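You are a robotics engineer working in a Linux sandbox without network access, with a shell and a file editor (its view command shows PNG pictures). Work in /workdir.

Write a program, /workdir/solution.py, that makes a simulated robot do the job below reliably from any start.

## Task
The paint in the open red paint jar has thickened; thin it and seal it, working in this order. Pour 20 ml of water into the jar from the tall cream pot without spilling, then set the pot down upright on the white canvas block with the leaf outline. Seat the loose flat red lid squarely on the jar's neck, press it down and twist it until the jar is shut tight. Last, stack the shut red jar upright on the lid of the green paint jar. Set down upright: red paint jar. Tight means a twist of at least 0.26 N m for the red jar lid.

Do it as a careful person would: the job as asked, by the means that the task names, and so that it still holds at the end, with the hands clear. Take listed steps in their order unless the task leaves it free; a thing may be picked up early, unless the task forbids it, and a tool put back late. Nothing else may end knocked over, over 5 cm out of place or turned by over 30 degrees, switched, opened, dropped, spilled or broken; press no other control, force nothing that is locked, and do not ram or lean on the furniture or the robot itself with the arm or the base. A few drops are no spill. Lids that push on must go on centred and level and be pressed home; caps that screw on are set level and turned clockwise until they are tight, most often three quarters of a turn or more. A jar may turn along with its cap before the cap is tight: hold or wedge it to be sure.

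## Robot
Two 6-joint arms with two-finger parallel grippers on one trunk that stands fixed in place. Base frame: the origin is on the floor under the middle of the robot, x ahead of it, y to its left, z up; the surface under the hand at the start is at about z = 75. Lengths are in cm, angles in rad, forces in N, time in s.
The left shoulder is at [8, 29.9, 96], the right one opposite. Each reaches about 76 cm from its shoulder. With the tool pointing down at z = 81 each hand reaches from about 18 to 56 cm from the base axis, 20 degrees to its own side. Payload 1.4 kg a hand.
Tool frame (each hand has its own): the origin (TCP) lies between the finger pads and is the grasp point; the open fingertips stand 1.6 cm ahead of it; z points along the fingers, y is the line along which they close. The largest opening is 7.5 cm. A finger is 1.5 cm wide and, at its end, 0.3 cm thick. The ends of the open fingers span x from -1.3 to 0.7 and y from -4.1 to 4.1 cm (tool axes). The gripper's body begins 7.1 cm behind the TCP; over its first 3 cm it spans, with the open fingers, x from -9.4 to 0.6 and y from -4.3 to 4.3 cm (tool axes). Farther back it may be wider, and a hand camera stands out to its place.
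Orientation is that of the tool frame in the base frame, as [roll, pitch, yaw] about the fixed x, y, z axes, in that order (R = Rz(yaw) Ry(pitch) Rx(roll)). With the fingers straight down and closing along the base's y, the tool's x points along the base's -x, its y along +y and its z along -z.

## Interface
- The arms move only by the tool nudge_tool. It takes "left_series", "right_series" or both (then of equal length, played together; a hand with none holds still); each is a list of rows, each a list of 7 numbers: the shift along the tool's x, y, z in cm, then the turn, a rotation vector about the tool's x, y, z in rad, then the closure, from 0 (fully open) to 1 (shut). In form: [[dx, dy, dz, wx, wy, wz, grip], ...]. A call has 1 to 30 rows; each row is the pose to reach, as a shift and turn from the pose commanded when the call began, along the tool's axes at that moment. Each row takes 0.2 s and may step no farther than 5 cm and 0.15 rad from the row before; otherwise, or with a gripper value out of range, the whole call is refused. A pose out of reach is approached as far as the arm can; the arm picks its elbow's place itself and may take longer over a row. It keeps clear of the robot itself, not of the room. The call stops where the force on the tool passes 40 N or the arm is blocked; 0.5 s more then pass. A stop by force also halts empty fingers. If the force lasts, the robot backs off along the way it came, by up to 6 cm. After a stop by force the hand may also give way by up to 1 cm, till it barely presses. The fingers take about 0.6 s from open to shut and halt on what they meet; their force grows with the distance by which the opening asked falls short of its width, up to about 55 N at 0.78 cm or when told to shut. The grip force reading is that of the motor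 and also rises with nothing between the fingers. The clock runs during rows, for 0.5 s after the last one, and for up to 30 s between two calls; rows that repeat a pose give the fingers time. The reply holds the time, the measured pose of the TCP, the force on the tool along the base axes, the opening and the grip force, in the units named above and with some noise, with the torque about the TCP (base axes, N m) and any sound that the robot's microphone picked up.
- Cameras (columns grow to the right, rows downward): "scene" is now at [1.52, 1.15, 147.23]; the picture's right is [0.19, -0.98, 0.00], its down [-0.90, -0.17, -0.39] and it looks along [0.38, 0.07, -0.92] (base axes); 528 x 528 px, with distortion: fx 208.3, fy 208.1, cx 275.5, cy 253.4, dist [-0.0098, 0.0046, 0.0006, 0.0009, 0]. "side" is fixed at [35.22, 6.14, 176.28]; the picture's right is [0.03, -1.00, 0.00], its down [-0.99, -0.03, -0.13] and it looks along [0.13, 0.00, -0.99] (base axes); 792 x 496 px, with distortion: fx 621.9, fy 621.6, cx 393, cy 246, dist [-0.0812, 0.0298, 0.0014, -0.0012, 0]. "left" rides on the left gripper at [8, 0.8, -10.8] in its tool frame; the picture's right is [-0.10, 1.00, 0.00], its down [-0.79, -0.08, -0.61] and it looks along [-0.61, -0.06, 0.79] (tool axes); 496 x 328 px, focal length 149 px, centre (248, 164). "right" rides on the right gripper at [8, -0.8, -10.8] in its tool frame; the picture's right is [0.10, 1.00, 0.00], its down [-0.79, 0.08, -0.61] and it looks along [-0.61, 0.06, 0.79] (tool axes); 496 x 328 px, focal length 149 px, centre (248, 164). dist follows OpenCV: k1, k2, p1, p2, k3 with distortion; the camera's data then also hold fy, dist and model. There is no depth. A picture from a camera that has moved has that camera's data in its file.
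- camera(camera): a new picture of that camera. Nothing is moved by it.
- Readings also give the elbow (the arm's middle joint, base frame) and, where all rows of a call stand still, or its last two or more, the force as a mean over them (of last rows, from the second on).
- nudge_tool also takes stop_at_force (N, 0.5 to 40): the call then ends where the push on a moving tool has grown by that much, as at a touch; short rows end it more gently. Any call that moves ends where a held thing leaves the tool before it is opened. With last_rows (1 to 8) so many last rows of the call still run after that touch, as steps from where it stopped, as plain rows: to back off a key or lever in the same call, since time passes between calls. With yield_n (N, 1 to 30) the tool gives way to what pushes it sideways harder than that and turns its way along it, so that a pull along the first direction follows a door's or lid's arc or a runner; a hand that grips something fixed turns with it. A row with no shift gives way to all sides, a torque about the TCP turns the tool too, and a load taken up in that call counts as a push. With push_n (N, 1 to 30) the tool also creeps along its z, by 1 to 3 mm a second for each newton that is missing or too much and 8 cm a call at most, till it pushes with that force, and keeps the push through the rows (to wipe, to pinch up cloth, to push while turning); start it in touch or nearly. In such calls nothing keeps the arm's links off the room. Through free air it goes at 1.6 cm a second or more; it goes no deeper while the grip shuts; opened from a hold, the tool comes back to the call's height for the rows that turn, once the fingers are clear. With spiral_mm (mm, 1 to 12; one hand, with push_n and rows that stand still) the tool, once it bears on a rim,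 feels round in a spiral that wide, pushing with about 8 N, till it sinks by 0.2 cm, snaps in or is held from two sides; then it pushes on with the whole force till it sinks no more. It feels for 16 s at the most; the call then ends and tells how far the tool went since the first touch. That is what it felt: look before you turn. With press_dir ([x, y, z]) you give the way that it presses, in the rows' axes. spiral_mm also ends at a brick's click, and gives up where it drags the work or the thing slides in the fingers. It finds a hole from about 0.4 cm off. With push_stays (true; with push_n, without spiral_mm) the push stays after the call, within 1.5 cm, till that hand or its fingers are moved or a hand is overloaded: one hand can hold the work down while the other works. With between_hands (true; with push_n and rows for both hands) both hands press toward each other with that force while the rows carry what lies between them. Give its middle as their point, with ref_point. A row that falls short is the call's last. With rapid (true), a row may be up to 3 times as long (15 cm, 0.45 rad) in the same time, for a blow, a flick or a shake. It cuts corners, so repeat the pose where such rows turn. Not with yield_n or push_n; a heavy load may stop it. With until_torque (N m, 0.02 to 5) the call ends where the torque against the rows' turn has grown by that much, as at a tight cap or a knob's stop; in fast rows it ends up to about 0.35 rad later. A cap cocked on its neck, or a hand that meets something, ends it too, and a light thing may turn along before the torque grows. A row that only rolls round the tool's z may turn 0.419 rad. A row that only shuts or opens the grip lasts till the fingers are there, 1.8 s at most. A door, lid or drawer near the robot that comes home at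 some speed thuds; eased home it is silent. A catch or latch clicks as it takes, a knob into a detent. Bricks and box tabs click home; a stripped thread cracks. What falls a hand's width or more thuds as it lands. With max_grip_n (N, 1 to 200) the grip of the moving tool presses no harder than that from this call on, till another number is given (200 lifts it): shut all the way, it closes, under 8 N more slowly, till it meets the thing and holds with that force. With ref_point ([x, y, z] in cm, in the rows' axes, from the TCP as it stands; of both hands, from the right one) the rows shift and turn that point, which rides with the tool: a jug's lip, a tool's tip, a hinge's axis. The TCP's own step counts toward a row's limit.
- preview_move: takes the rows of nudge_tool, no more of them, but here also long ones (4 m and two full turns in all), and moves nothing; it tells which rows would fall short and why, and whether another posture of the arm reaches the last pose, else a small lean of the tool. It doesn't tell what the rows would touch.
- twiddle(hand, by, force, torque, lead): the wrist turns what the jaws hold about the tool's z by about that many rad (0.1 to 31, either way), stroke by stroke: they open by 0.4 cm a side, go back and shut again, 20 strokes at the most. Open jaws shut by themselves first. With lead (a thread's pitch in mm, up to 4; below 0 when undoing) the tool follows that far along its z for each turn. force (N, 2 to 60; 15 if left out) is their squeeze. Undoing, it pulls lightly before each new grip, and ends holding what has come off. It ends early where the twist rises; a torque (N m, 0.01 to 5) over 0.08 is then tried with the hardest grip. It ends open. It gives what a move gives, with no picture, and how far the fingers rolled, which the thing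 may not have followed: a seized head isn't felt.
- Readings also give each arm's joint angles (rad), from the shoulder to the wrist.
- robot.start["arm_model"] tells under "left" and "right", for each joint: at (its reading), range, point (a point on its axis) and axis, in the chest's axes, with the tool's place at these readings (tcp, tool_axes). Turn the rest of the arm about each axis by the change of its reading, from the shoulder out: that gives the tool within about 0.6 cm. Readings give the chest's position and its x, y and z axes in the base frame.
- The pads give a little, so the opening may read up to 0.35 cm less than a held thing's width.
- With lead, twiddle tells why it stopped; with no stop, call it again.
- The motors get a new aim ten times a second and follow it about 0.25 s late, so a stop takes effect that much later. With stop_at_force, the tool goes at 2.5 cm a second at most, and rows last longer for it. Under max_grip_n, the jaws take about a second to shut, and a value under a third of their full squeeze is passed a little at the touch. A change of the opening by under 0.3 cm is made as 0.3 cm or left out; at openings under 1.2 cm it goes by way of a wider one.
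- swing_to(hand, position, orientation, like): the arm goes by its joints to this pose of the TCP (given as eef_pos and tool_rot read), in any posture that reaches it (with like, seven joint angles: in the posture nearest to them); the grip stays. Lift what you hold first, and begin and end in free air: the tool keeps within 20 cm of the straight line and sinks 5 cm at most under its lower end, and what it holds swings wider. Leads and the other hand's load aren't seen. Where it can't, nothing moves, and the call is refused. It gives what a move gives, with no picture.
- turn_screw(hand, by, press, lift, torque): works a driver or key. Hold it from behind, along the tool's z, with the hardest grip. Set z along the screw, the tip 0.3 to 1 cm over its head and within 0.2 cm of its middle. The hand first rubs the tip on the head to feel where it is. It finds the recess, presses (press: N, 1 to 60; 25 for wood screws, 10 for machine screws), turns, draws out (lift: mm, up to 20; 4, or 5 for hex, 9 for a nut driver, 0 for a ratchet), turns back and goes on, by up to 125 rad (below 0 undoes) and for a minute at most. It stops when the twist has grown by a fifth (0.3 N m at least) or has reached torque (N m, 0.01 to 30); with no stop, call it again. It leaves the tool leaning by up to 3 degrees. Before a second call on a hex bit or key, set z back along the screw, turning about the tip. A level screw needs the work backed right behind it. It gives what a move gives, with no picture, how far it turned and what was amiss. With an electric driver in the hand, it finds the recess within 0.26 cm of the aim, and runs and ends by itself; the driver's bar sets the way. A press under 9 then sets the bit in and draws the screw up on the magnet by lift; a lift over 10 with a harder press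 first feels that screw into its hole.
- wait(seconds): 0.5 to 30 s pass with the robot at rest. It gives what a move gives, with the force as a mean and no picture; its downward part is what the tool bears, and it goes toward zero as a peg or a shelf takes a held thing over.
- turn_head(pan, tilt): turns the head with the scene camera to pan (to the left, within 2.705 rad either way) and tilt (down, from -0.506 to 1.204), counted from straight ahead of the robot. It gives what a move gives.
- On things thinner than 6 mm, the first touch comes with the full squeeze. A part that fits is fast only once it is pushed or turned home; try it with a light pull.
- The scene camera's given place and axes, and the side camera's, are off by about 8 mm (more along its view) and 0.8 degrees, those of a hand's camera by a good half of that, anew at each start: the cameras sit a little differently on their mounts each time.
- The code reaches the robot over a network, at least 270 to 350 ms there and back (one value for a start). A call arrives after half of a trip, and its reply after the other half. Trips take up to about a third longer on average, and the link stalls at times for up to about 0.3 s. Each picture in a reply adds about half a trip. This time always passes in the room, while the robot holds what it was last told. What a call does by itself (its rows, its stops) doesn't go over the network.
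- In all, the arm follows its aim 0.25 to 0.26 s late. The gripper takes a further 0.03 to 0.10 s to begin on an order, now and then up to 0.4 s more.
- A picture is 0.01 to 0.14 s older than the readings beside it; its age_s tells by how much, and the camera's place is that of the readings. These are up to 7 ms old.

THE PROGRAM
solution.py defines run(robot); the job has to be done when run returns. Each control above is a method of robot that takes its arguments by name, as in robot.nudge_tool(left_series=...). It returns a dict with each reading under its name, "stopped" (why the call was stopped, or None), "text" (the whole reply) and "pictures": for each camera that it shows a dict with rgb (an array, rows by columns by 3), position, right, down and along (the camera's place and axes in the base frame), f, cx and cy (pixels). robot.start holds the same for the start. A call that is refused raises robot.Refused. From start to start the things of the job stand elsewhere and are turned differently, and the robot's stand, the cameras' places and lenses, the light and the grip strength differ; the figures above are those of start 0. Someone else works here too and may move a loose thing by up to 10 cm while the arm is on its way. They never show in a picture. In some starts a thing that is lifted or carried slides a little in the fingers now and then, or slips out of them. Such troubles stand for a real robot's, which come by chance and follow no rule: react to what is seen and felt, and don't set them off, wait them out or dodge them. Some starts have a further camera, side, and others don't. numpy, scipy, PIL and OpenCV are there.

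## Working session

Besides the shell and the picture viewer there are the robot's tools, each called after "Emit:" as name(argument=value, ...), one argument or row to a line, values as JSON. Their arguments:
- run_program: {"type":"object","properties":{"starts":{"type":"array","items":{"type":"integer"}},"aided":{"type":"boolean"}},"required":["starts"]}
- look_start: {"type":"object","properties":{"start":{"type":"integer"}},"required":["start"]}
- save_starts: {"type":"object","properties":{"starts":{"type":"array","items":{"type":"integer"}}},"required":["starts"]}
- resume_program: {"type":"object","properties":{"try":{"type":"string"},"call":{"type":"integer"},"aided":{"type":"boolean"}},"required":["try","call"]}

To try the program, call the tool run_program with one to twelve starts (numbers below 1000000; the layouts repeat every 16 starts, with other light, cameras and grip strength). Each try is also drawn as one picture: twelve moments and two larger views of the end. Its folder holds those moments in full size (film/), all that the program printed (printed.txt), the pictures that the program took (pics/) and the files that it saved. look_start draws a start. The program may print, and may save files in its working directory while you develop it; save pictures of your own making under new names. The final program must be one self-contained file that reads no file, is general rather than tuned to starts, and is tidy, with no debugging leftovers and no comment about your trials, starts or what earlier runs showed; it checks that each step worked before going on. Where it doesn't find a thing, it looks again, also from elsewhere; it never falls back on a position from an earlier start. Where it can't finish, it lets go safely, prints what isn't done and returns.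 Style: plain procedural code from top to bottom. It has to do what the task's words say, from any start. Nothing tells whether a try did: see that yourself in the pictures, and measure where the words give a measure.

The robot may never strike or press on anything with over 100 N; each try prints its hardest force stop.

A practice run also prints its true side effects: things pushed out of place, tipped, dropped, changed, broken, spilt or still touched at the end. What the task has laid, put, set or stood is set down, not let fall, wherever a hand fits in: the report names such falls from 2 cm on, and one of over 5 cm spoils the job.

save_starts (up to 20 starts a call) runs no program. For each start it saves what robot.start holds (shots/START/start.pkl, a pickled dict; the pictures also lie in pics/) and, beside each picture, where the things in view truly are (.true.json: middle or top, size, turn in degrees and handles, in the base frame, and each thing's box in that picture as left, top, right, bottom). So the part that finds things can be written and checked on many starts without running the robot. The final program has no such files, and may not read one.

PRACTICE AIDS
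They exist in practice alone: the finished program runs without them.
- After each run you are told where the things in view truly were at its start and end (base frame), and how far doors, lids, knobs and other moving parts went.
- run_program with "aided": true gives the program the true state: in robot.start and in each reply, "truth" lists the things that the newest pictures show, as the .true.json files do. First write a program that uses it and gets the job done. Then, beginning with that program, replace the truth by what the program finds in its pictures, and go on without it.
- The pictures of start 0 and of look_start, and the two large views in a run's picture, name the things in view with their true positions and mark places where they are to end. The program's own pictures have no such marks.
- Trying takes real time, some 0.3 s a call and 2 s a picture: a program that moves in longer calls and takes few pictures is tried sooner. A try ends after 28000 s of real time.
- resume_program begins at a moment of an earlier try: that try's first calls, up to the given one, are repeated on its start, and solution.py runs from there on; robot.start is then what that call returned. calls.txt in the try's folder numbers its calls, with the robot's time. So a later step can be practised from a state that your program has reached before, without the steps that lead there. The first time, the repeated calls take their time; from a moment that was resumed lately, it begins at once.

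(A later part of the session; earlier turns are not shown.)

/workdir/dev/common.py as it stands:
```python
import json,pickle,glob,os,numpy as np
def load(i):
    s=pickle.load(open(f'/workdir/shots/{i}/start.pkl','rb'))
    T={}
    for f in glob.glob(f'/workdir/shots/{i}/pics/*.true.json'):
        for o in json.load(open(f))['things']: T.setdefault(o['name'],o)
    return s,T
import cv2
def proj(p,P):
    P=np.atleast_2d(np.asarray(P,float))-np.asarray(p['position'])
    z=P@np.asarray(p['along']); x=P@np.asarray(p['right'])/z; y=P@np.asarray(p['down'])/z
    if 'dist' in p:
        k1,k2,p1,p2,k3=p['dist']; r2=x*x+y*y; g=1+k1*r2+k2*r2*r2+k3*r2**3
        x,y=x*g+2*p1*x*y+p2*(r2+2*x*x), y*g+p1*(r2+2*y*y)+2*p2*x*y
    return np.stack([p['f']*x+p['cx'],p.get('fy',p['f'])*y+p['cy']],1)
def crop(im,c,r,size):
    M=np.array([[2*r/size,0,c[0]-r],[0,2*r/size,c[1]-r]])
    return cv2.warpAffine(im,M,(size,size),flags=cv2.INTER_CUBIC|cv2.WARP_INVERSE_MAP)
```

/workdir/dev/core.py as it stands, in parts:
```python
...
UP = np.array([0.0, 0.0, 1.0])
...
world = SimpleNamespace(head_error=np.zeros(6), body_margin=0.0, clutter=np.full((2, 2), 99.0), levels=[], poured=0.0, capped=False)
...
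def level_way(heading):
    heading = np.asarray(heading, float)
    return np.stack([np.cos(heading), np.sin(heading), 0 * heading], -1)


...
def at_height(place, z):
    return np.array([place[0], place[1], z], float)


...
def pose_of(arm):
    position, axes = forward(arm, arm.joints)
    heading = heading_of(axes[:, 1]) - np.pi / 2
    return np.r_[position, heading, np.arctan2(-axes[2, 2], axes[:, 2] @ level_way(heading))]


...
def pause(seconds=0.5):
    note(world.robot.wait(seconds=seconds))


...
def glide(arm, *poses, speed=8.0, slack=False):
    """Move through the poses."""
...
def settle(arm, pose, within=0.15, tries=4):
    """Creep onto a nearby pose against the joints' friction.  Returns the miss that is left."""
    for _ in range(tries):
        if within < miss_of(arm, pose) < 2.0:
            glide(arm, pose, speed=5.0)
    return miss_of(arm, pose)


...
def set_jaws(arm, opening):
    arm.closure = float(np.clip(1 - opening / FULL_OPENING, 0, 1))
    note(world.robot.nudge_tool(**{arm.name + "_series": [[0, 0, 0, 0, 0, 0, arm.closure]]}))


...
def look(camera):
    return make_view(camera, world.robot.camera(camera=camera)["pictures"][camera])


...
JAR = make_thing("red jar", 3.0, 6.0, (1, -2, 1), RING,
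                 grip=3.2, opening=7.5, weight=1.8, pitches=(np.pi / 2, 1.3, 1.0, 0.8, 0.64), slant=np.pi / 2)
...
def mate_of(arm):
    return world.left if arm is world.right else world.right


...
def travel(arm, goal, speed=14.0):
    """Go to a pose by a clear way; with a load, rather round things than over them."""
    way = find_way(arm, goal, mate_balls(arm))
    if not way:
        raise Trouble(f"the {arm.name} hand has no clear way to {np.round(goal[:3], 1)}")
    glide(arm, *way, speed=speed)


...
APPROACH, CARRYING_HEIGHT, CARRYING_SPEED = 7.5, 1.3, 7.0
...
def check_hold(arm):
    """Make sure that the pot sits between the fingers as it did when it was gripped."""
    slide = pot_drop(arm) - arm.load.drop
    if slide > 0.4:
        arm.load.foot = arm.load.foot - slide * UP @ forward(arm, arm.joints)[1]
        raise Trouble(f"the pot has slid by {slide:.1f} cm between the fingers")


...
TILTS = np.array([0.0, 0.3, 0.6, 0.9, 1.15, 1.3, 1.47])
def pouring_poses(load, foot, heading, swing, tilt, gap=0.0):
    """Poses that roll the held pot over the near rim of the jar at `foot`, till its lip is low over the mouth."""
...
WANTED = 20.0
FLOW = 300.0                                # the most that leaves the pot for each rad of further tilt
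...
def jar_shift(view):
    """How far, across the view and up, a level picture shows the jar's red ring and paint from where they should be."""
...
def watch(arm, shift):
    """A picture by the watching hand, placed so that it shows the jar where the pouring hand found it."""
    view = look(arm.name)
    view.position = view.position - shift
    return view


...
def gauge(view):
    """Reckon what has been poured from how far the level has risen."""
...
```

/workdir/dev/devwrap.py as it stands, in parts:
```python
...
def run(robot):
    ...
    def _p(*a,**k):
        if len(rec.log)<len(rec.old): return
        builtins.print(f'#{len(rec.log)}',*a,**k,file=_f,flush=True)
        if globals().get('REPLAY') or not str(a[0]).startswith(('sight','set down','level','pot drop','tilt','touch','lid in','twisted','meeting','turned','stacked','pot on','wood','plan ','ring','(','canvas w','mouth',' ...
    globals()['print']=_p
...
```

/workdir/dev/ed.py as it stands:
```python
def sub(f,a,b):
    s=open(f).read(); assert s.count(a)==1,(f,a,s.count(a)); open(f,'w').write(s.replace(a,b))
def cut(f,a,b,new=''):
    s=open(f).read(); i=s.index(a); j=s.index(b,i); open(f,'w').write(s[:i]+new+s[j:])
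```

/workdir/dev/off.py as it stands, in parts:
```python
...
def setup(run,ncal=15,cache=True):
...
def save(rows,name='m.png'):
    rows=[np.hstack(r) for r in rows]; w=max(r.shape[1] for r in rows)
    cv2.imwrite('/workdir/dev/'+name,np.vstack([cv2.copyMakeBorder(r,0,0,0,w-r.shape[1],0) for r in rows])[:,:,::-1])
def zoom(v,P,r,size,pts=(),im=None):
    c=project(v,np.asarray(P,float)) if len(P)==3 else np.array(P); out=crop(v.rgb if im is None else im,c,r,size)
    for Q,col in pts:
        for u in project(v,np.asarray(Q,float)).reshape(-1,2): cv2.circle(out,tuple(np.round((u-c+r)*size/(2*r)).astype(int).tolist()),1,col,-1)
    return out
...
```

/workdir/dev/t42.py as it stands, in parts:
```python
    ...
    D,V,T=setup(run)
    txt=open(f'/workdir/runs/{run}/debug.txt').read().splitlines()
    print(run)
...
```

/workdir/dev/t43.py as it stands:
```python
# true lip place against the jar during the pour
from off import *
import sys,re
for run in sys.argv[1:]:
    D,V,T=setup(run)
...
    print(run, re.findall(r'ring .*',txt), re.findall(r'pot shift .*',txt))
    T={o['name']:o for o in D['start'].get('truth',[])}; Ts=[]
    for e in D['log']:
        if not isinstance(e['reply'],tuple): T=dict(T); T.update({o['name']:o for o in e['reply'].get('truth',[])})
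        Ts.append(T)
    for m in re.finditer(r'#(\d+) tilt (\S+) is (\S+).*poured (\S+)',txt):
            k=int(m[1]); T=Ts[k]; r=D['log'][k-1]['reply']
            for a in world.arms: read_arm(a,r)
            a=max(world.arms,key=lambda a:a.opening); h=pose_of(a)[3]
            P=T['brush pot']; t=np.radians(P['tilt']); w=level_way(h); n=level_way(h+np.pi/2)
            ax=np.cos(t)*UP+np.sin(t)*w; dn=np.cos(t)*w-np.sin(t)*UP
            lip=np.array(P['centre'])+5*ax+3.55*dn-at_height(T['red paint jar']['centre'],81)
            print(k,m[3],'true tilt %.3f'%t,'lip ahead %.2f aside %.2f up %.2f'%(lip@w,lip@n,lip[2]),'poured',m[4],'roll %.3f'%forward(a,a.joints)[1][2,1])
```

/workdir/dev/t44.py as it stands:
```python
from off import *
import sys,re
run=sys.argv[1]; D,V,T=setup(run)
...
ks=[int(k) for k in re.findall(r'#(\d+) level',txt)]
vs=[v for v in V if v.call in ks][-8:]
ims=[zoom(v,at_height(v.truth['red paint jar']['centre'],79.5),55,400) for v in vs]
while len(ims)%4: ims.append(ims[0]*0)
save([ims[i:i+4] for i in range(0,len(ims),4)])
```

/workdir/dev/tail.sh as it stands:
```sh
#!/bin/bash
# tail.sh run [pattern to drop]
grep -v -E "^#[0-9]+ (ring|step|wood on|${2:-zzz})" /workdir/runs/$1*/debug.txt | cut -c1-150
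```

```bash
cd /workdir/dev; python3 t43.py 047_start205 047_start206 047_start208 047_start209 047_start210 047_start212 047_start213 047_start215 | awk '/^047/{print; next} {l[NR]=$0; print}' | awk '/^047/{print;n=0;next} {n++; if(n%2==1) print}' | cut -c1-120
```

```text
calibration: 88 pairs of pictures agree within 0.58 px
047_start205 ['ring 0.02 -0.06 0.43 0.67'] []
114 1.230 true tilt 1.222 lip ahead 1.00 aside -0.26 up 1.67 poured -0.2 roll -0.001
120 1.315 true tilt 1.309 lip ahead 0.95 aside -0.19 up 1.37 poured 4.5 roll -0.005
126 1.371 true tilt 1.361 lip ahead 1.01 aside -0.32 up 1.27 poured 15.5 roll 0.001
calibration: 91 pairs of pictures agree within 0.49 px
047_start206 ['ring 0.50 -0.10 0.38 0.64'] []
114 1.230 true tilt 1.222 lip ahead 0.66 aside -0.04 up 2.47 poured -0.0 roll 0.007
120 1.313 true tilt 1.309 lip ahead 0.92 aside -0.01 up 2.07 poured 3.8 roll 0.006
126 1.389 true tilt 1.379 lip ahead 0.77 aside -0.11 up 2.07 poured 19.3 roll 0.001
047_start208 ['ring 0.26 -0.34 0.28 0.61'] []
108 1.230 true tilt 1.222 lip ahead 0.69 aside -0.46 up 1.97 poured -0.0 roll -0.001
114 1.309 true tilt 1.309 lip ahead 0.76 aside -0.28 up 1.47 poured 3.8 roll 0.009
120 1.356 true tilt 1.361 lip ahead 0.62 aside -0.40 up 1.37 poured 19.8 roll 0.001
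047_start209 ['ring -0.16 0.08 0.43 0.76'] []
86 1.232 true tilt 1.239 lip ahead 0.40 aside 0.17 up 1.47 poured 0.0 roll 0.007
92 1.313 true tilt 1.309 lip ahead 0.35 aside 0.08 up 1.27 poured 10.3 roll 0.003
98 1.349 true tilt 1.344 lip ahead 0.40 aside 0.23 up 0.97 poured 19.0 roll 0.011
047_start210 ['ring 0.14 -0.44 0.46 0.81'] []
116 1.228 true tilt 1.222 lip ahead 0.41 aside -0.42 up 1.87 poured -0.3 roll 0.000
122 1.307 true tilt 1.309 lip ahead 0.32 aside -0.38 up 1.37 poured -0.1 roll 0.008
128 1.383 true tilt 1.379 lip ahead 0.44 aside -0.41 up 1.17 poured 13.7 roll 0.002
134 1.415 true tilt 1.414 lip ahead 0.41 aside -0.48 up 0.98 poured 20.8 roll 0.002
047_start212 ['ring 0.26 -0.38 0.36 0.65'] []
150 1.233 true tilt 1.222 lip ahead 0.36 aside -0.22 up 1.97 poured -0.3 roll -0.005
156 1.309 true tilt 1.309 lip ahead 0.54 aside -0.33 up 1.37 poured 13.6 roll 0.001
162 1.348 true tilt 1.344 lip ahead 0.60 aside -0.35 up 1.27 poured 21.4 roll 0.000
047_start213 ['ring 0.44 -0.14 0.20 0.44'] []
140 1.228 true tilt 1.222 lip ahead 0.55 aside -0.30 up 1.87 poured 0.3 roll -0.009
146 1.311 true tilt 1.309 lip ahead 0.51 aside -0.19 up 1.27 poured 2.4 roll 0.002
152 1.377 true tilt 1.379 lip ahead 0.42 aside -0.24 up 1.17 poured 16.3 roll -0.005
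158 1.391 true tilt 1.396 lip ahead 0.46 aside -0.29 up 0.97 poured 18.0 roll 0.003
calibration: 91 pairs of pictures agree within 0.55 px
047_start215 ['ring 0.26 0.24 0.29 0.59'] []
130 1.227 true tilt 1.222 lip ahead 0.45 aside 0.19 up 1.37 poured -0.2 roll 0.004
136 1.310 true tilt 1.292 lip ahead 0.45 aside 0.25 up 0.97 poured 3.8 roll 0.004
142 1.368 true tilt 1.361 lip ahead 0.25 aside 0.14 up 0.87 poured 22.7 roll 0.001
```

```bash
cd /workdir/dev; python3 t44.py 047_start203; cp m.png m2.png; python3 t44.py 047_start211; cp m.png m3.png;  python3 t44.py 047_start214; ls ../runs/047_start203 ../runs/047_start203/film; ./tail.sh 047_start203 | head -60
```

```text
../runs/047_start203:
calls.txt
debug.txt
film
film.png
log.pkl
pics
printed.txt
solution.py

../runs/047_start203/film:
00_0s.png
01_23s.png
02_50s.png
03_82s.png
04_113s.png
05_140s.png
06_180s.png
07_232s.png
08_294s.png
09_412s.png
10_510s.png
11_610s.png
#47 calibration: 89 pairs of pictures agree within 0.51 px
#54 sight leaf canvas [ 40.39 -12.67  75.  ] moved [-0.28 -0.34  0.  ] score 1.00
#54 canvas wood 0.00 blank 1.00 marks 677 round 0.30
#58 sight red jar [46.15 32.16 75.  ] moved [0.48 0.16 0.  ] score 0.63
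#58 plan right p0.55 [34  8 75] False h 2.44 sw 0.4 side 1.74 bare -0.05
#62 sight red jar [46.23 32.22 75.  ] moved [0.08 0.06 0.  ] score 0.46
#76 set down red jar: [-0.06 -0.04 -0.05 -0.01 -0.01]
#82 sight red jar [33.94  7.84 75.  ] moved [-0.06 -0.16  0.  ] score 0.58
#82 plan right p0.7 [33.94  7.84 75.  ] True h 2.62 sw 0.4 side 1.92 bare 2.24
#86 sight red jar [33.84  8.1  75.  ] moved [-0.1   0.26  0.  ] score 0.56
#90 sight pot [42.15  0.92 75.  ] moved [ 0.04 -0.06  0.  ] score 0.68
#98 pot drop -0.48 score 0.13 other 0.03
#100 pot drop -0.40 score 0.23 other 0.03
#106 pot drop -0.44 score 0.31 other 0.13
#109 (4.8/1.7) #109 level 1.83 poured 0.0
#114 tilt 1.230 is 1.225 #115 (4.2/1.2) #115 level 1.85 poured 0.2
#117 tilt 1.270 is 1.268 #118 (4.7/1.3) #118 level 1.89 poured 0.7
#120 tilt 1.310 is 1.306 #121 (5.5/1.9) #121 level 2.07 poured 5.0
#123 tilt 1.350 is 1.355 #124 (7.5/2.0) #124 level 2.58 poured 17.4
#126 tilt 1.357 is 1.360 #127 (8.7/1.8) #127 level 2.70 poured 20.3
#129 (4.5/1.3) #129 level 2.72 poured 20.7
#129 poured 21 ml
#136 set down pot: [-0.26 -0.05 -0.17  0.    0.01]
#142 sight pot [ 40.35 -12.77  76.6 ] moved [-0.04 -0.1   0.  ] score 0.83
#142 pot on canvas at [0.05 0.09 1.6 ]
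#147 sight red lid [37.75 26.96 75.  ] moved [-0.22 -0.22  0.  ] score 0.90
#160 sight red jar [33.96  7.84 75.  ] moved [ 0.12 -0.26  0.  ] score 0.54
#160 lid in hand [0.08 0.   2.03] [ 0.13 -0.03  2.03] 0.76
#167 touch [ 0.1  -0.02 -0.12]
#168 mouth [0.12 0.16 0.  ] off [0.55 0.77 6.  ] 0.31
#173 touch [-0.1   0.05 -0.01]
#179 touch [-0.    0.06 -0.02]
#185 touch [-0.3   0.29 -0.7 ]
#188 twisted: [-0.35 -0.07 -0.07  0.01 -0.01] T [0.1  0.04 0.08] F [ 2.1 -2.7  7.2]
#189 meeting [42.81 17.22 84.  ] [42.81 17.22 85.7   0.7   0.1 ]
#226 turned 1.40 twist 0.06
#251 turned 1.12 twist 0.26
#253 turned 1.18 twist 0.32
#255 turned 1.24 twist 0.36
#257 turned 1.30 twist 0.39
#259 turned 1.36 twist 0.48
#261 turned 1.42 twist 0.51
#268 turned 0.14 twist 0.64
#270 the lid is tight: 0.64 N m read
#276 set down red jar: [-0.    0.04  0.    0.    0.01]
#283 sight red jar [43.92 18.   75.  ] moved [-0.08 -0.    0.  ] score 0.92
#291 sight green jar [58.67 18.81 75.  ] moved [-0.3 -0.2  0. ] score 0.72
#299 set down red jar: [ 0.02  0.06  0.01 -0.   -0.  ]
#305 sight red jar [58.75 18.89 81.3 ] moved [0.08 0.08 0.  ] score 0.94
#305 stacked off by [0.08 0.08 6.3 ]
#306 done
#306 cpu 28
```

View /workdir/dev/m2.png

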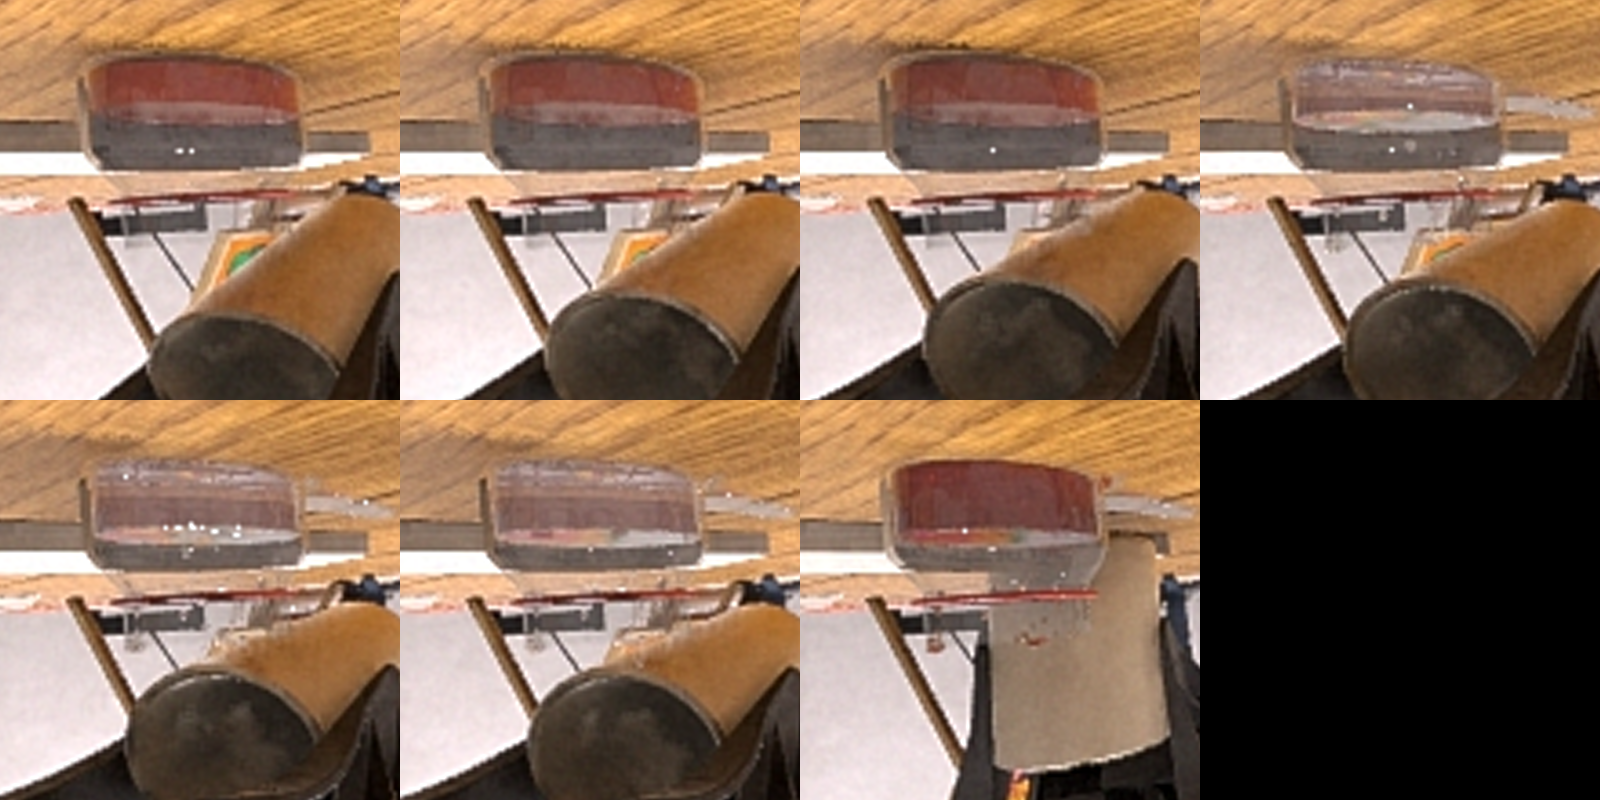

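View /workdir/dev/m3.png

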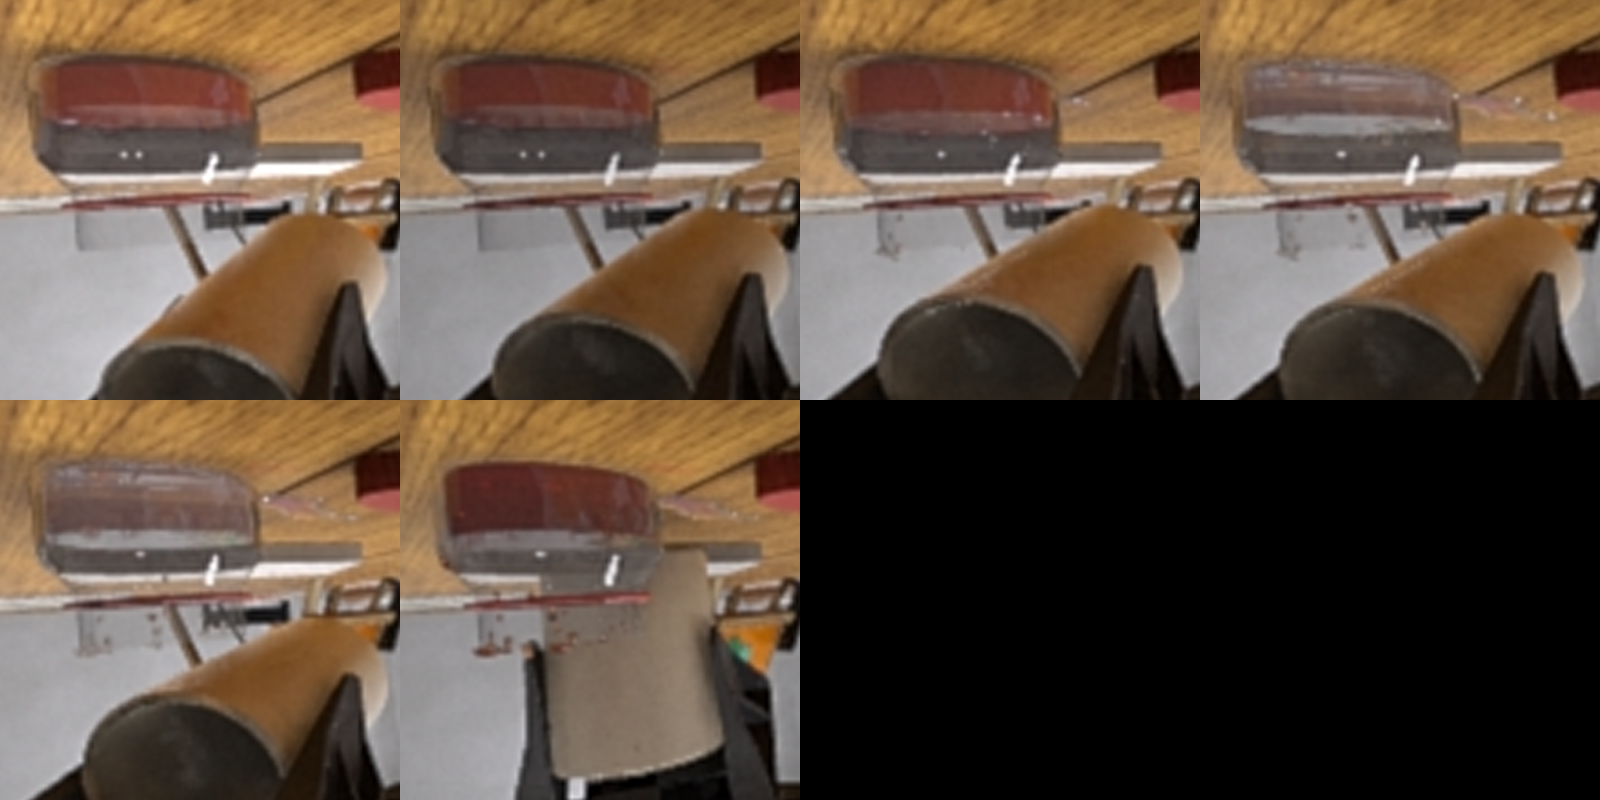

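View /workdir/dev/m.png

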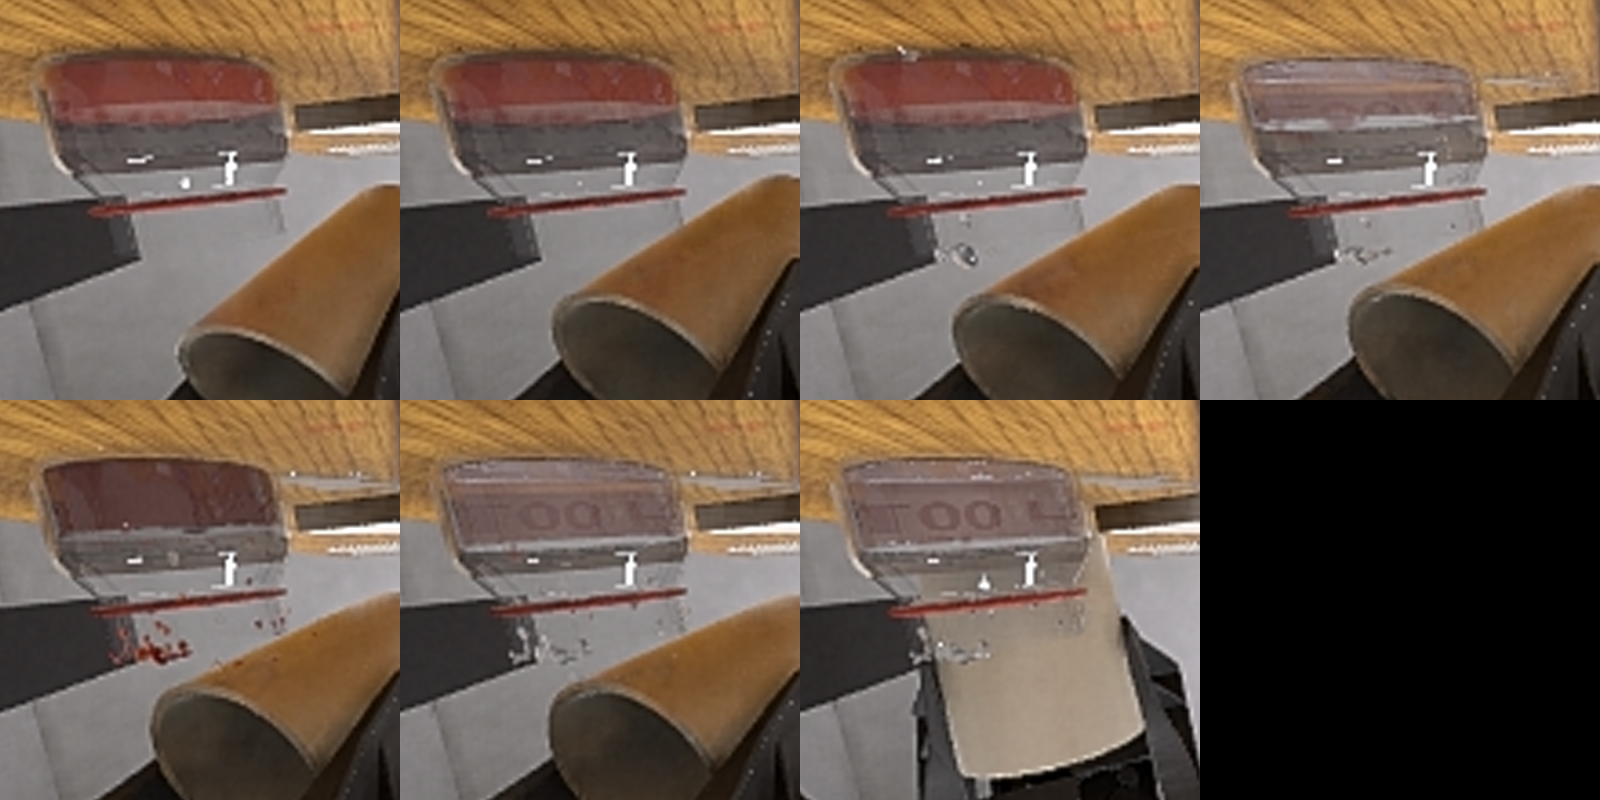

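```bash
cd /workdir/dev; cat e18.py; cat build.sh; sed -n 105,135p ../runs/047_start211/calls.txt | cut -c1-110; ./tail.sh 047_start211 | sed -n 1,30p; grep -n "level" ../runs/047_start214/debug.txt | head -3
```

```text
_pour=pour
def pour(plan):
    _pour(plan); dump(plan)
_shut=shut_jar; _k=[]
def shut_jar():
    if not _k:
        _k.append(1); old=JAR.foot
        for a in world.arms: park(a)
        v=overview(); print('jar found after pour',search(v,JAR),JAR.foot-old); JAR.foot=old
    _shut()
#!/bin/bash
# build.sh [experiment.py]  -> dev build ; build.sh final -> clean build ; build.sh core -> only core.py
cd /workdir/dev; cat p[0-9]_*.py > core.py
if [ "$1" = core ]; then exit; fi
if [ "$1" = final ]; then grep -v '#DEV' core.py > ../solution.py; else cat core.py $1 devwrap.py > ../solution.py; fi
python3 -m py_compile ../solution.py; rm -rf ../__pycache__
105 224.9 s nudge_tool
106 225.9 s nudge_tool
107 227.4 s nudge_tool
108 231.9 s nudge_tool
109 233.8 s wait
110 234.2 s camera
111 234.8 s camera
112 240.0 s nudge_tool
113 241.4 s wait
114 241.8 s camera
115 243.6 s nudge_tool
116 244.7 s nudge_tool
117 245.8 s nudge_tool
118 246.9 s nudge_tool
119 248.6 s nudge_tool
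120 251.9 s wait
121 252.3 s camera
122 254.1 s nudge_tool
123 257.5 s wait
124 257.9 s camera
125 259.3 s nudge_tool
126 262.6 s wait
127 262.9 s camera
128 264.8 s nudge_tool
129 268.2 s wait
130 268.6 s camera
131 273.6 s nudge_tool
132 274.0 s camera
133 278.1 s nudge_tool
134 284.6 s nudge_tool
135 285.7 s nudge_tool
#47 calibration: 91 pairs of pictures agree within 0.49 px
#54 sight leaf canvas [ 39.43 -16.69  75.  ] moved [ 0.1  -0.02  0.  ] score 0.99
#54 canvas wood 0.00 blank 1.00 marks 1311 round 0.24
#58 sight red jar [37.65 24.36 75.  ] moved [-0.02  0.36  0.  ] score 0.47
#58 plan right p0.55 [30 10 75] False h 2.62 sw 0.4 side 1.67 bare 1.72
#62 sight red jar [37.77 24.38 75.  ] moved [0.12 0.02 0.  ] score 0.49
#79 set down red jar: [ 0.14 -0.12  0.33 -0.   -0.01]
#85 sight red jar [30.24  9.88 75.  ] moved [ 0.24 -0.12  0.  ] score 0.47
#85 plan right p0.55 [30.24  9.88 75.  ] True h 2.44 sw 0.4 side 1.74 bare 2.33
#89 sight red jar [30.28  9.98 75.  ] moved [0.04 0.1  0.  ] score 0.51
#93 sight pot [39.75  2.96 75.  ] moved [ 0.12 -0.    0.  ] score 0.67
#102 pot drop -0.52 score 0.13 other 0.06
#104 pot drop -0.40 score 0.12 other 0.05
#111 pot drop -0.48 score 0.22 other 0.09
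#114 (4.5/1.6) #114 level 1.79 poured 0.0
#120 tilt 1.230 is 1.224 #121 (3.2/1.3) #121 level 1.80 poured 0.1
#123 tilt 1.270 is 1.275 #124 (2.8/1.4) #124 level 2.05 poured 6.3
#126 tilt 1.310 is 1.307 #127 (3.4/1.1) #127 level 2.07 poured 6.6
#129 tilt 1.350 is 1.353 #130 (4.8/1.1) #130 level 2.61 poured 19.5
#132 (2.3/1.0) #132 level 2.66 poured 20.9
#132 poured 21 ml
#138 set down pot: [-0.25 -0.01 -0.27  0.    0.01]
#144 sight pot [ 39.03 -16.95  76.6 ] moved [-0.4  -0.26  0.  ] score 0.80
#144 pot on canvas at [0.45 0.16 1.6 ]
#149 sight red lid [37.55 15.22 75.  ] moved [-0.36 -0.08  0.  ] score 0.77
#163 sight red jar [30.3   9.94 75.  ] moved [ 0.02 -0.04  0.  ] score 0.50
#163 lid in hand [ 0.32 -0.    2.03] [0.44 0.01 2.03] 0.68
#170 touch [ 0.1  -0.05 -0.16]
#171 mouth [-0.06 -0.1   0.  ] off [0.74 0.98 6.  ] 0.27
#177 touch [-0.21  0.16 -0.67]
36:#212 (5.0/1.5) #212 level 1.90 poured 0.0
37:#219 tilt 1.230 is 1.225 #220 (3.9/1.7) #220 level 1.92 poured 0.2
38:#222 tilt 1.270 is 1.270 #223 (4.2/1.6) #223 level 1.91 poured -0.0
```

```bash
cd /workdir/dev; cat > e20.py <<'EOF'
class Stop(BaseException): pass
def lipnow(arm,plan):
    T=world.robot.truth; P=T['brush pot']; t=np.radians(P['tilt']); w=level_way(plan.heading); n=level_way(plan.heading+np.pi/2)
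    J=np.array(T['red paint jar']['centre'])
    lip=np.array(P['centre'])+5*(np.cos(t)*UP+np.sin(t)*w)+3.55*(np.cos(t)*w-np.sin(t)*UP)-at_height(J,81)
    return 't %.3f ahead %.2f aside %.2f up %.2f gap %.2f jar %s %s'%(t,lip@w,lip@n,lip[2],lip[2]-(lip@w+2.1)/np.tan(t),J,T['red paint jar']['tilt'])
def pour(plan):
    arm, watcher = plan.pourer, mate_of(plan.pourer)
    path = (JAR.foot, plan.heading, plan.swing)
    travel(arm, pouring_poses(arm.load, *path, 0, gap=0.6), CARRYING_SPEED)
    set_jaws(watcher, 0)
    travel(watcher, plan.watching)
    pause(1.0)
    shift = jar_shift(look(watcher.name))
    check_hold(arm)
    glide(arm, *pouring_poses(arm.load, *path, TILTS[1:5], gap=0.8), speed=10)
    pause()
    gauge(watch(watcher, shift))
    variant(arm,watcher,plan,path,shift)
    tilts = TILTS[TILTS < pose_of(arm)[4] - arm.load.pitch - 0.05][::-1]
    glide(arm, *pouring_poses(arm.load, *path, np.r_[tilts, 0], gap=0.6), speed=12)
    gauge(watch(watcher, shift))
    print(f"poured {world.poured:.1f} ml")
    raise Stop
def experiment(robot):
    try: _run0(robot)
    except Stop: pass
_run0=run
def stepwise(gap,ahead,step):
  def variant(arm,watcher,plan,path,shift):
    P=lambda t: pouring_poses(arm.load,path[0]+ahead*level_way(plan.heading),*path[1:],t,gap)
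    tilt=1.19
    glide(arm,P(tilt),speed=4); settle(arm,P(tilt),tries=2)
    while world.poured < WANTED - 1.5 and tilt<1.6:
        tilt += np.clip((WANTED - 0.5 - world.poured) / FLOW, 0.006, step)
        glide(arm, P(tilt), speed=6); pause(2.5); f=arm.force
        gauge(watch(watcher, shift)); print(f'{tilt:.3f} {world.poured:.1f}',lipnow(arm,plan),f)
  return variant
EOF
cat > mk20.sh <<'EOF'
#!/bin/bash
# mk20.sh run call 'variant expr' [file]
(echo "REPLAY=('$1',$2)"; cat x0.py ${4:-e20.py}; echo "variant=$3") > e.py; ./build.sh e.py
EOF
chmod +x mk20.sh
python3 - <<'EOF'
from ed import *
sub('devwrap.py',"if globals().get('REPLAY') or not str","if not str")
EOF
./mk20.sh 047_start211 114 'stepwise(-1.2,-0.3,0.04)'
```

```text
(no output)
```

Emit:
resume_program(
  try="047_start211",
  call=114,
  aided=true,
)

```text
start 211: the program ran to its end; ended at 293 s after 15 calls; force stops 0; side effects: brush pot is still touched; picture: runs/048_start211/film.png
truly, at the start (base frame, cm): brush pot middle [40.4, 2.7, 80.0], turned -126.0 degrees; red paint jar middle [38.9, 24.0, 78.0], turned 12.0 degrees; leaf canvas block middle [40.0, -16.9, 75.8], turned -168.0 degrees; green paint jar middle [59.6, 7.0, 78.0], turned -45.0 degrees; red jar lid middle [38.6, 15.0, 75.7], turned -180.0 degrees; juice cup middle [63.6, -16.0, 79.9], turned 180.0 degrees; water bottle middle [73.2, -25.6, 89.4], turned 158.0 degrees; green bottle cap middle [73.2, -25.6, 103.3], turned 158.0 degrees; bottle side tripod leg middle [72.2, -43.8, 76.3], turned to -0.0 degrees (shut 0.0, open 72.0); camera swivel middle [75.1, -47.0, 92.4], turned to -0.0 degrees (shut -90.0, open 90.0); stick camera middle [75.1, -47.1, 83.7], turned 158.0 degrees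; camera head middle [75.1, -47.0, 94.7], turned to -0.0 degrees (shut -30.0, open 30.0); green jar lid middle [59.6, 7.0, 80.6], turned -45.0 degrees; back tripod leg middle [74.1, -51.2, 76.3], turned to -0.0 degrees (shut 0.0, open 72.0); table easel middle [64.8, -64.3, 95.8], turned 144.0 degrees; framed basket painting middle [60.7, -64.2, 101.9], turned 144.0 degrees
truly, at the end (base frame, cm): brush pot middle [35.2, 2.0, 81.3], turned -45.0 degrees; red paint jar middle [31.3, 9.6, 78.0], turned 4.0 degrees; leaf canvas block middle [40.0, -16.9, 75.8], turned -168.0 degrees; green paint jar middle [59.6, 7.0, 78.0], turned -45.0 degrees; red jar lid middle [38.6, 15.0, 75.7], turned -180.0 degrees; green jar lid middle [59.6, 7.0, 80.6], turned -45.0 degrees; juice cup middle [63.6, -16.0, 79.9], turned 180.0 degrees; yellow jar lid middle [69.6, 5.8, 80.6], turned -36.0 degrees; yellow paint jar middle [69.6, 5.8, 78.0], turned -36.0 degrees; sponge middle [53.0, 62.0, 76.6]; blue round brush middle [72.5, 47.0, 75.5], turned -175.0 degrees; flower canvas block middle [79.0, 28.0, 75.8], turned -87.0 degrees; red round brush middle [72.3, 51.1, 75.5], turned -175.0 degrees
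truly, parts that move: bottle side tripod leg turns from 0 (shut) to 72 (open) degrees: -0 at the start, -0 to -0 on the way, -0 at the end; camera swivel turns from -90 (shut) to 90 (open) degrees: -0 at the start, -0 to -0 on the way, -0 at the end; camera head turns from -30 (shut) to 30 (open) degrees: -0 at the start, -0 to -0 on the way, -0 at the end; back tripod leg turns from 0 (shut) to 72 (open) degrees: -0 at the start, -0 to -0 on the way, -0 at the end
#118 1.230 0.1 t 1.239 ahead 0.76 aside -0.12 up 0.87 gap -0.11 jar [31.3  9.6 78. ] 0 [-2.4 -6.1 -1.1]
#121 1.270 4.3 t 1.274 ahead 0.84 aside -0.13 up 0.77 gap -0.13 jar [31.3  9.6 78. ] 0 [ 0.2 -0.9  0.2]
#124 1.310 9.7 t 1.309 ahead 0.77 aside -0.13 up 0.67 gap -0.10 jar [31.3  9.6 78. ] 0 [-2.4 -6.4 -0.8]
#127 1.343 23.5 t 1.344 ahead 0.75 aside -0.21 up 0.57 gap -0.09 jar [31.3  9.6 78. ] 0 [-1.6 -5.7 -1.1]
#129 poured 23.2 ml
```

```bash
cd /workdir/dev; cat > t61.py <<'EOF'
# watcher pictures from call a on, upright
from off import *
import sys,re
rows=[]
for run in sys.argv[2:]:
    D,V,T=setup(run)
    txt=open(f'/workdir/runs/{run}/debug.txt').read()
    ks=[int(k) for k in re.findall(r'#(\d+) level',txt)]
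    vs=[v for v in V if v.call in ks]
    vs=vs[-int(sys.argv[1]):]
    ims=[zoom(v,at_height(v.truth['red paint jar']['centre'],79),58,310)[::-1,::-1].copy() for v in vs]
    for im,v in zip(ims,vs): cv2.putText(im,f'{run[:3]} {v.call}',(2,305),0,.5,(0,0,255),1)
    rows+=[ims[i:i+5] for i in range(0,len(ims),5)]
save(rows)
EOF
python3 t61.py 5 048_start211
```

```text
calibration: 91 pairs of pictures agree within 0.49 px
```

View /workdir/dev/m.png

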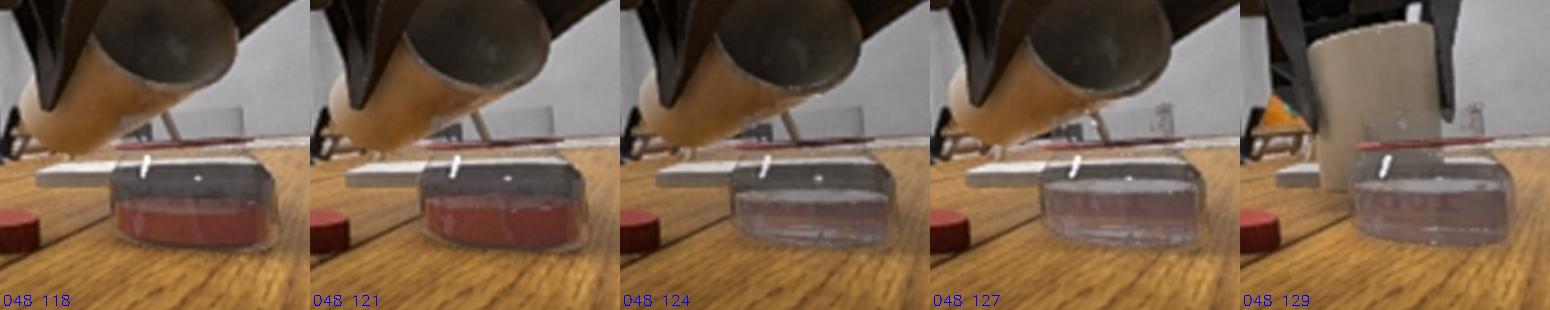

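```bash
cd /workdir/dev; ./mk20.sh 047_start203 109 'stepwise(-1.2,-0.5,0.012)'
```

```text
(no output)
```

Emit:
resume_program(
  try="047_start203",
  call=109,
  aided=true,
)

```text
start 203: the program ran to its end; ended at 380 s after 77 calls; force stops 0; side effects: brush pot is still touched; picture: runs/049_start203/film.png
truly, at the start (base frame, cm): brush pot middle [41.6, 1.4, 80.0], turned -5.0 degrees; red paint jar middle [45.4, 32.7, 78.0], turned -100.0 degrees; leaf canvas block middle [40.0, -12.0, 75.8], turned -172.0 degrees; green paint jar middle [58.0, 19.4, 78.0], turned -45.0 degrees; red jar lid middle [37.0, 27.4, 75.7], turned -180.0 degrees; juice cup middle [68.6, -21.0, 79.9], turned 180.0 degrees; water bottle middle [78.2, -30.6, 89.4], turned 158.0 degrees; green jar lid middle [58.0, 19.4, 80.6], turned -45.0 degrees; green bottle cap middle [78.2, -30.6, 103.3], turned 158.0 degrees; bottle side tripod leg middle [77.2, -48.8, 76.3], turned to -0.0 degrees (shut 0.0, open 72.0)
truly, at the end (base frame, cm): brush pot middle [38.5, 2.2, 81.3], turned 58.0 degrees; red paint jar middle [33.1, 8.6, 78.0], turned 1.0 degrees; leaf canvas block middle [40.0, -12.0, 75.8], turned -172.0 degrees; green paint jar middle [58.0, 19.4, 78.0], turned -45.0 degrees; red jar lid middle [37.0, 27.4, 75.7], turned -180.0 degrees; green jar lid middle [58.0, 19.4, 80.6], turned -45.0 degrees; yellow jar lid middle [68.0, 18.2, 80.6], turned -36.0 degrees; yellow paint jar middle [68.0, 18.2, 78.0], turned -36.0 degrees; juice cup middle [68.6, -21.0, 79.9], turned 180.0 degrees; sponge middle [58.0, 57.0, 76.6]; blue round brush middle [77.5, 42.0, 75.5], turned -175.0 degrees
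truly, parts that move: bottle side tripod leg turns from 0 (shut) to 72 (open) degrees: -0 at the start, -0 to -0 on the way, -0 at the end
2 1.3 t 1.187 ahead 0.25 aside -0.30 up 0.98 gap 0.03 jar [33.5  8.3 78. ] 0 [-1.4 -3.6  0. ]
#118 1.214 0.5 t 1.204 ahead 0.14 aside -0.35 up 0.88 gap 0.02 jar [33.5  8.3 78. ] 0 [1.7 1.3 2.2]
#121 1.226 0.4 t 1.204 ahead 0.12 aside -0.13 up 0.78 gap -0.08 jar [33.5  8.4 78. ] 0 [-1.2 -5.4 -1.1]
#124 1.238 0.2 t 1.204 ahead 0.17 aside -0.21 up 0.88 gap 0.00 jar [33.5  8.4 78. ] 0 [-2.2 -3.8  0.9]
#127 1.250 -0.0 t 1.222 ahead 0.15 aside -0.21 up 0.77 gap -0.04 jar [33.4  8.4 78. ] 0 [-0.1 -0.6  1.3]
#130 1.262 -0.1 t 1.187 ahead 0.11 aside -0.26 up 0.88 gap -0.01 jar [33.4  8.4 78. ] 0 [1.6 1.1 2.4]
#133 1.274 -0.4 t 1.169 ahead 0.09 aside -0.18 up 0.89 gap -0.04 jar [33.4  8.4 78. ] 0 [ 2.2 -0.4  1.4]
#136 1.286 -0.4 t 1.169 ahead 0.09 aside -0.18 up 0.99 gap 0.06 jar [33.2  8.5 78. ] 0 [-0.8 -6.9 -0.4]
#139 1.298 -0.5 t 1.187 ahead 0.11 aside -0.26 up 0.88 gap -0.01 jar [33.2  8.5 78. ] 0 [-1.6 -5.9 -0.2]
#142 1.310 -0.6 t 1.187 ahead 0.11 aside -0.26 up 0.88 gap -0.01 jar [33.2  8.5 78. ] 0 [3.  3.9 1.3]
#145 1.322 -0.4 t 1.187 ahead 0.01 aside -0.09 up 0.88 gap 0.03 jar [33.2  8.6 78. ] 0 [1.5 0.3 0.9]
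#148 1.334 -0.5 t 1.204 ahead -0.01 aside -0.09 up 0.78 gap -0.02 jar [33.2  8.6 78. ] 0 [ 1.2 -3.   1.4]
#151 1.346 -0.4 t 1.222 ahead 0.01 aside -0.18 up 0.77 gap 0.01 jar [33.2  8.6 78. ] 0 [-0.2 -1.2  0. ]
#154 1.358 -0.6 t 1.222 ahead 0.01 aside -0.18 up 0.77 gap 0.01 jar [33.2  8.6 78. ] 0 [2.6 2.7 0.8]
#157 1.370 -0.3 t 1.257 ahead -0.14 aside -0.23 up 0.67 gap 0.03 jar [33.2  8.6 78. ] 0 [1.  2.  0.7]
#160 1.382 -0.3 t 1.257 ahead -0.05 aside -0.18 up 0.67 gap 0.00 jar [33.2  8.6 78. ] 0 [-0.9 -4.1 -1.1]
#163 1.394 2.3 t 1.274 ahead -0.08 aside -0.18 up 0.57 gap -0.05 jar [33.2  8.6 78. ] 0 [-1.8 -5.5  0.1]
#166 1.406 2.0 t 1.274 ahead -0.08 aside -0.18 up 0.57 gap -0.05 jar [33.2  8.6 78. ] 0 [ 0.2 -1.  -0.5]
#169 1.418 7.7 t 1.292 ahead -0.21 aside -0.23 up 0.57 gap 0.02 jar [33.1  8.6 78. ] 0 [-0.1 -5.1  0.4]
#172 1.430 5.6 t 1.292 ahead -0.21 aside -0.23 up 0.57 gap 0.02 jar [33.1  8.6 78. ] 0 [-1.7 -5.6  0.6]
#175 1.442 14.6 t 1.326 ahead -0.19 aside -0.18 up 0.47 gap -0.01 jar [33.2  8.6 78. ] 0 [ 0.9 -1.7  1.3]
#178 1.454 12.1 t 1.326 ahead -0.28 aside -0.23 up 0.47 gap 0.01 jar [33.1  8.6 78. ] 0 [ 0.  -1.7  2.5]
#181 1.466 12.6 t 1.326 ahead -0.28 aside -0.23 up 0.47 gap 0.01 jar [33.1  8.6 78. ] 0 [0.7 0.7 2.4]
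#184 1.478 18.7 t 1.344 ahead -0.23 aside -0.18 up 0.37 gap -0.07 jar [33.2  8.6 78. ] 0 [-1.2 -3.6  1.4]
#186 poured 17.2 ml
```

```bash
cd /workdir/dev; ./mk20.sh 047_start214 212 'stepwise(-1.2,-0.5,0.02)'
```

```text
(no output)
```

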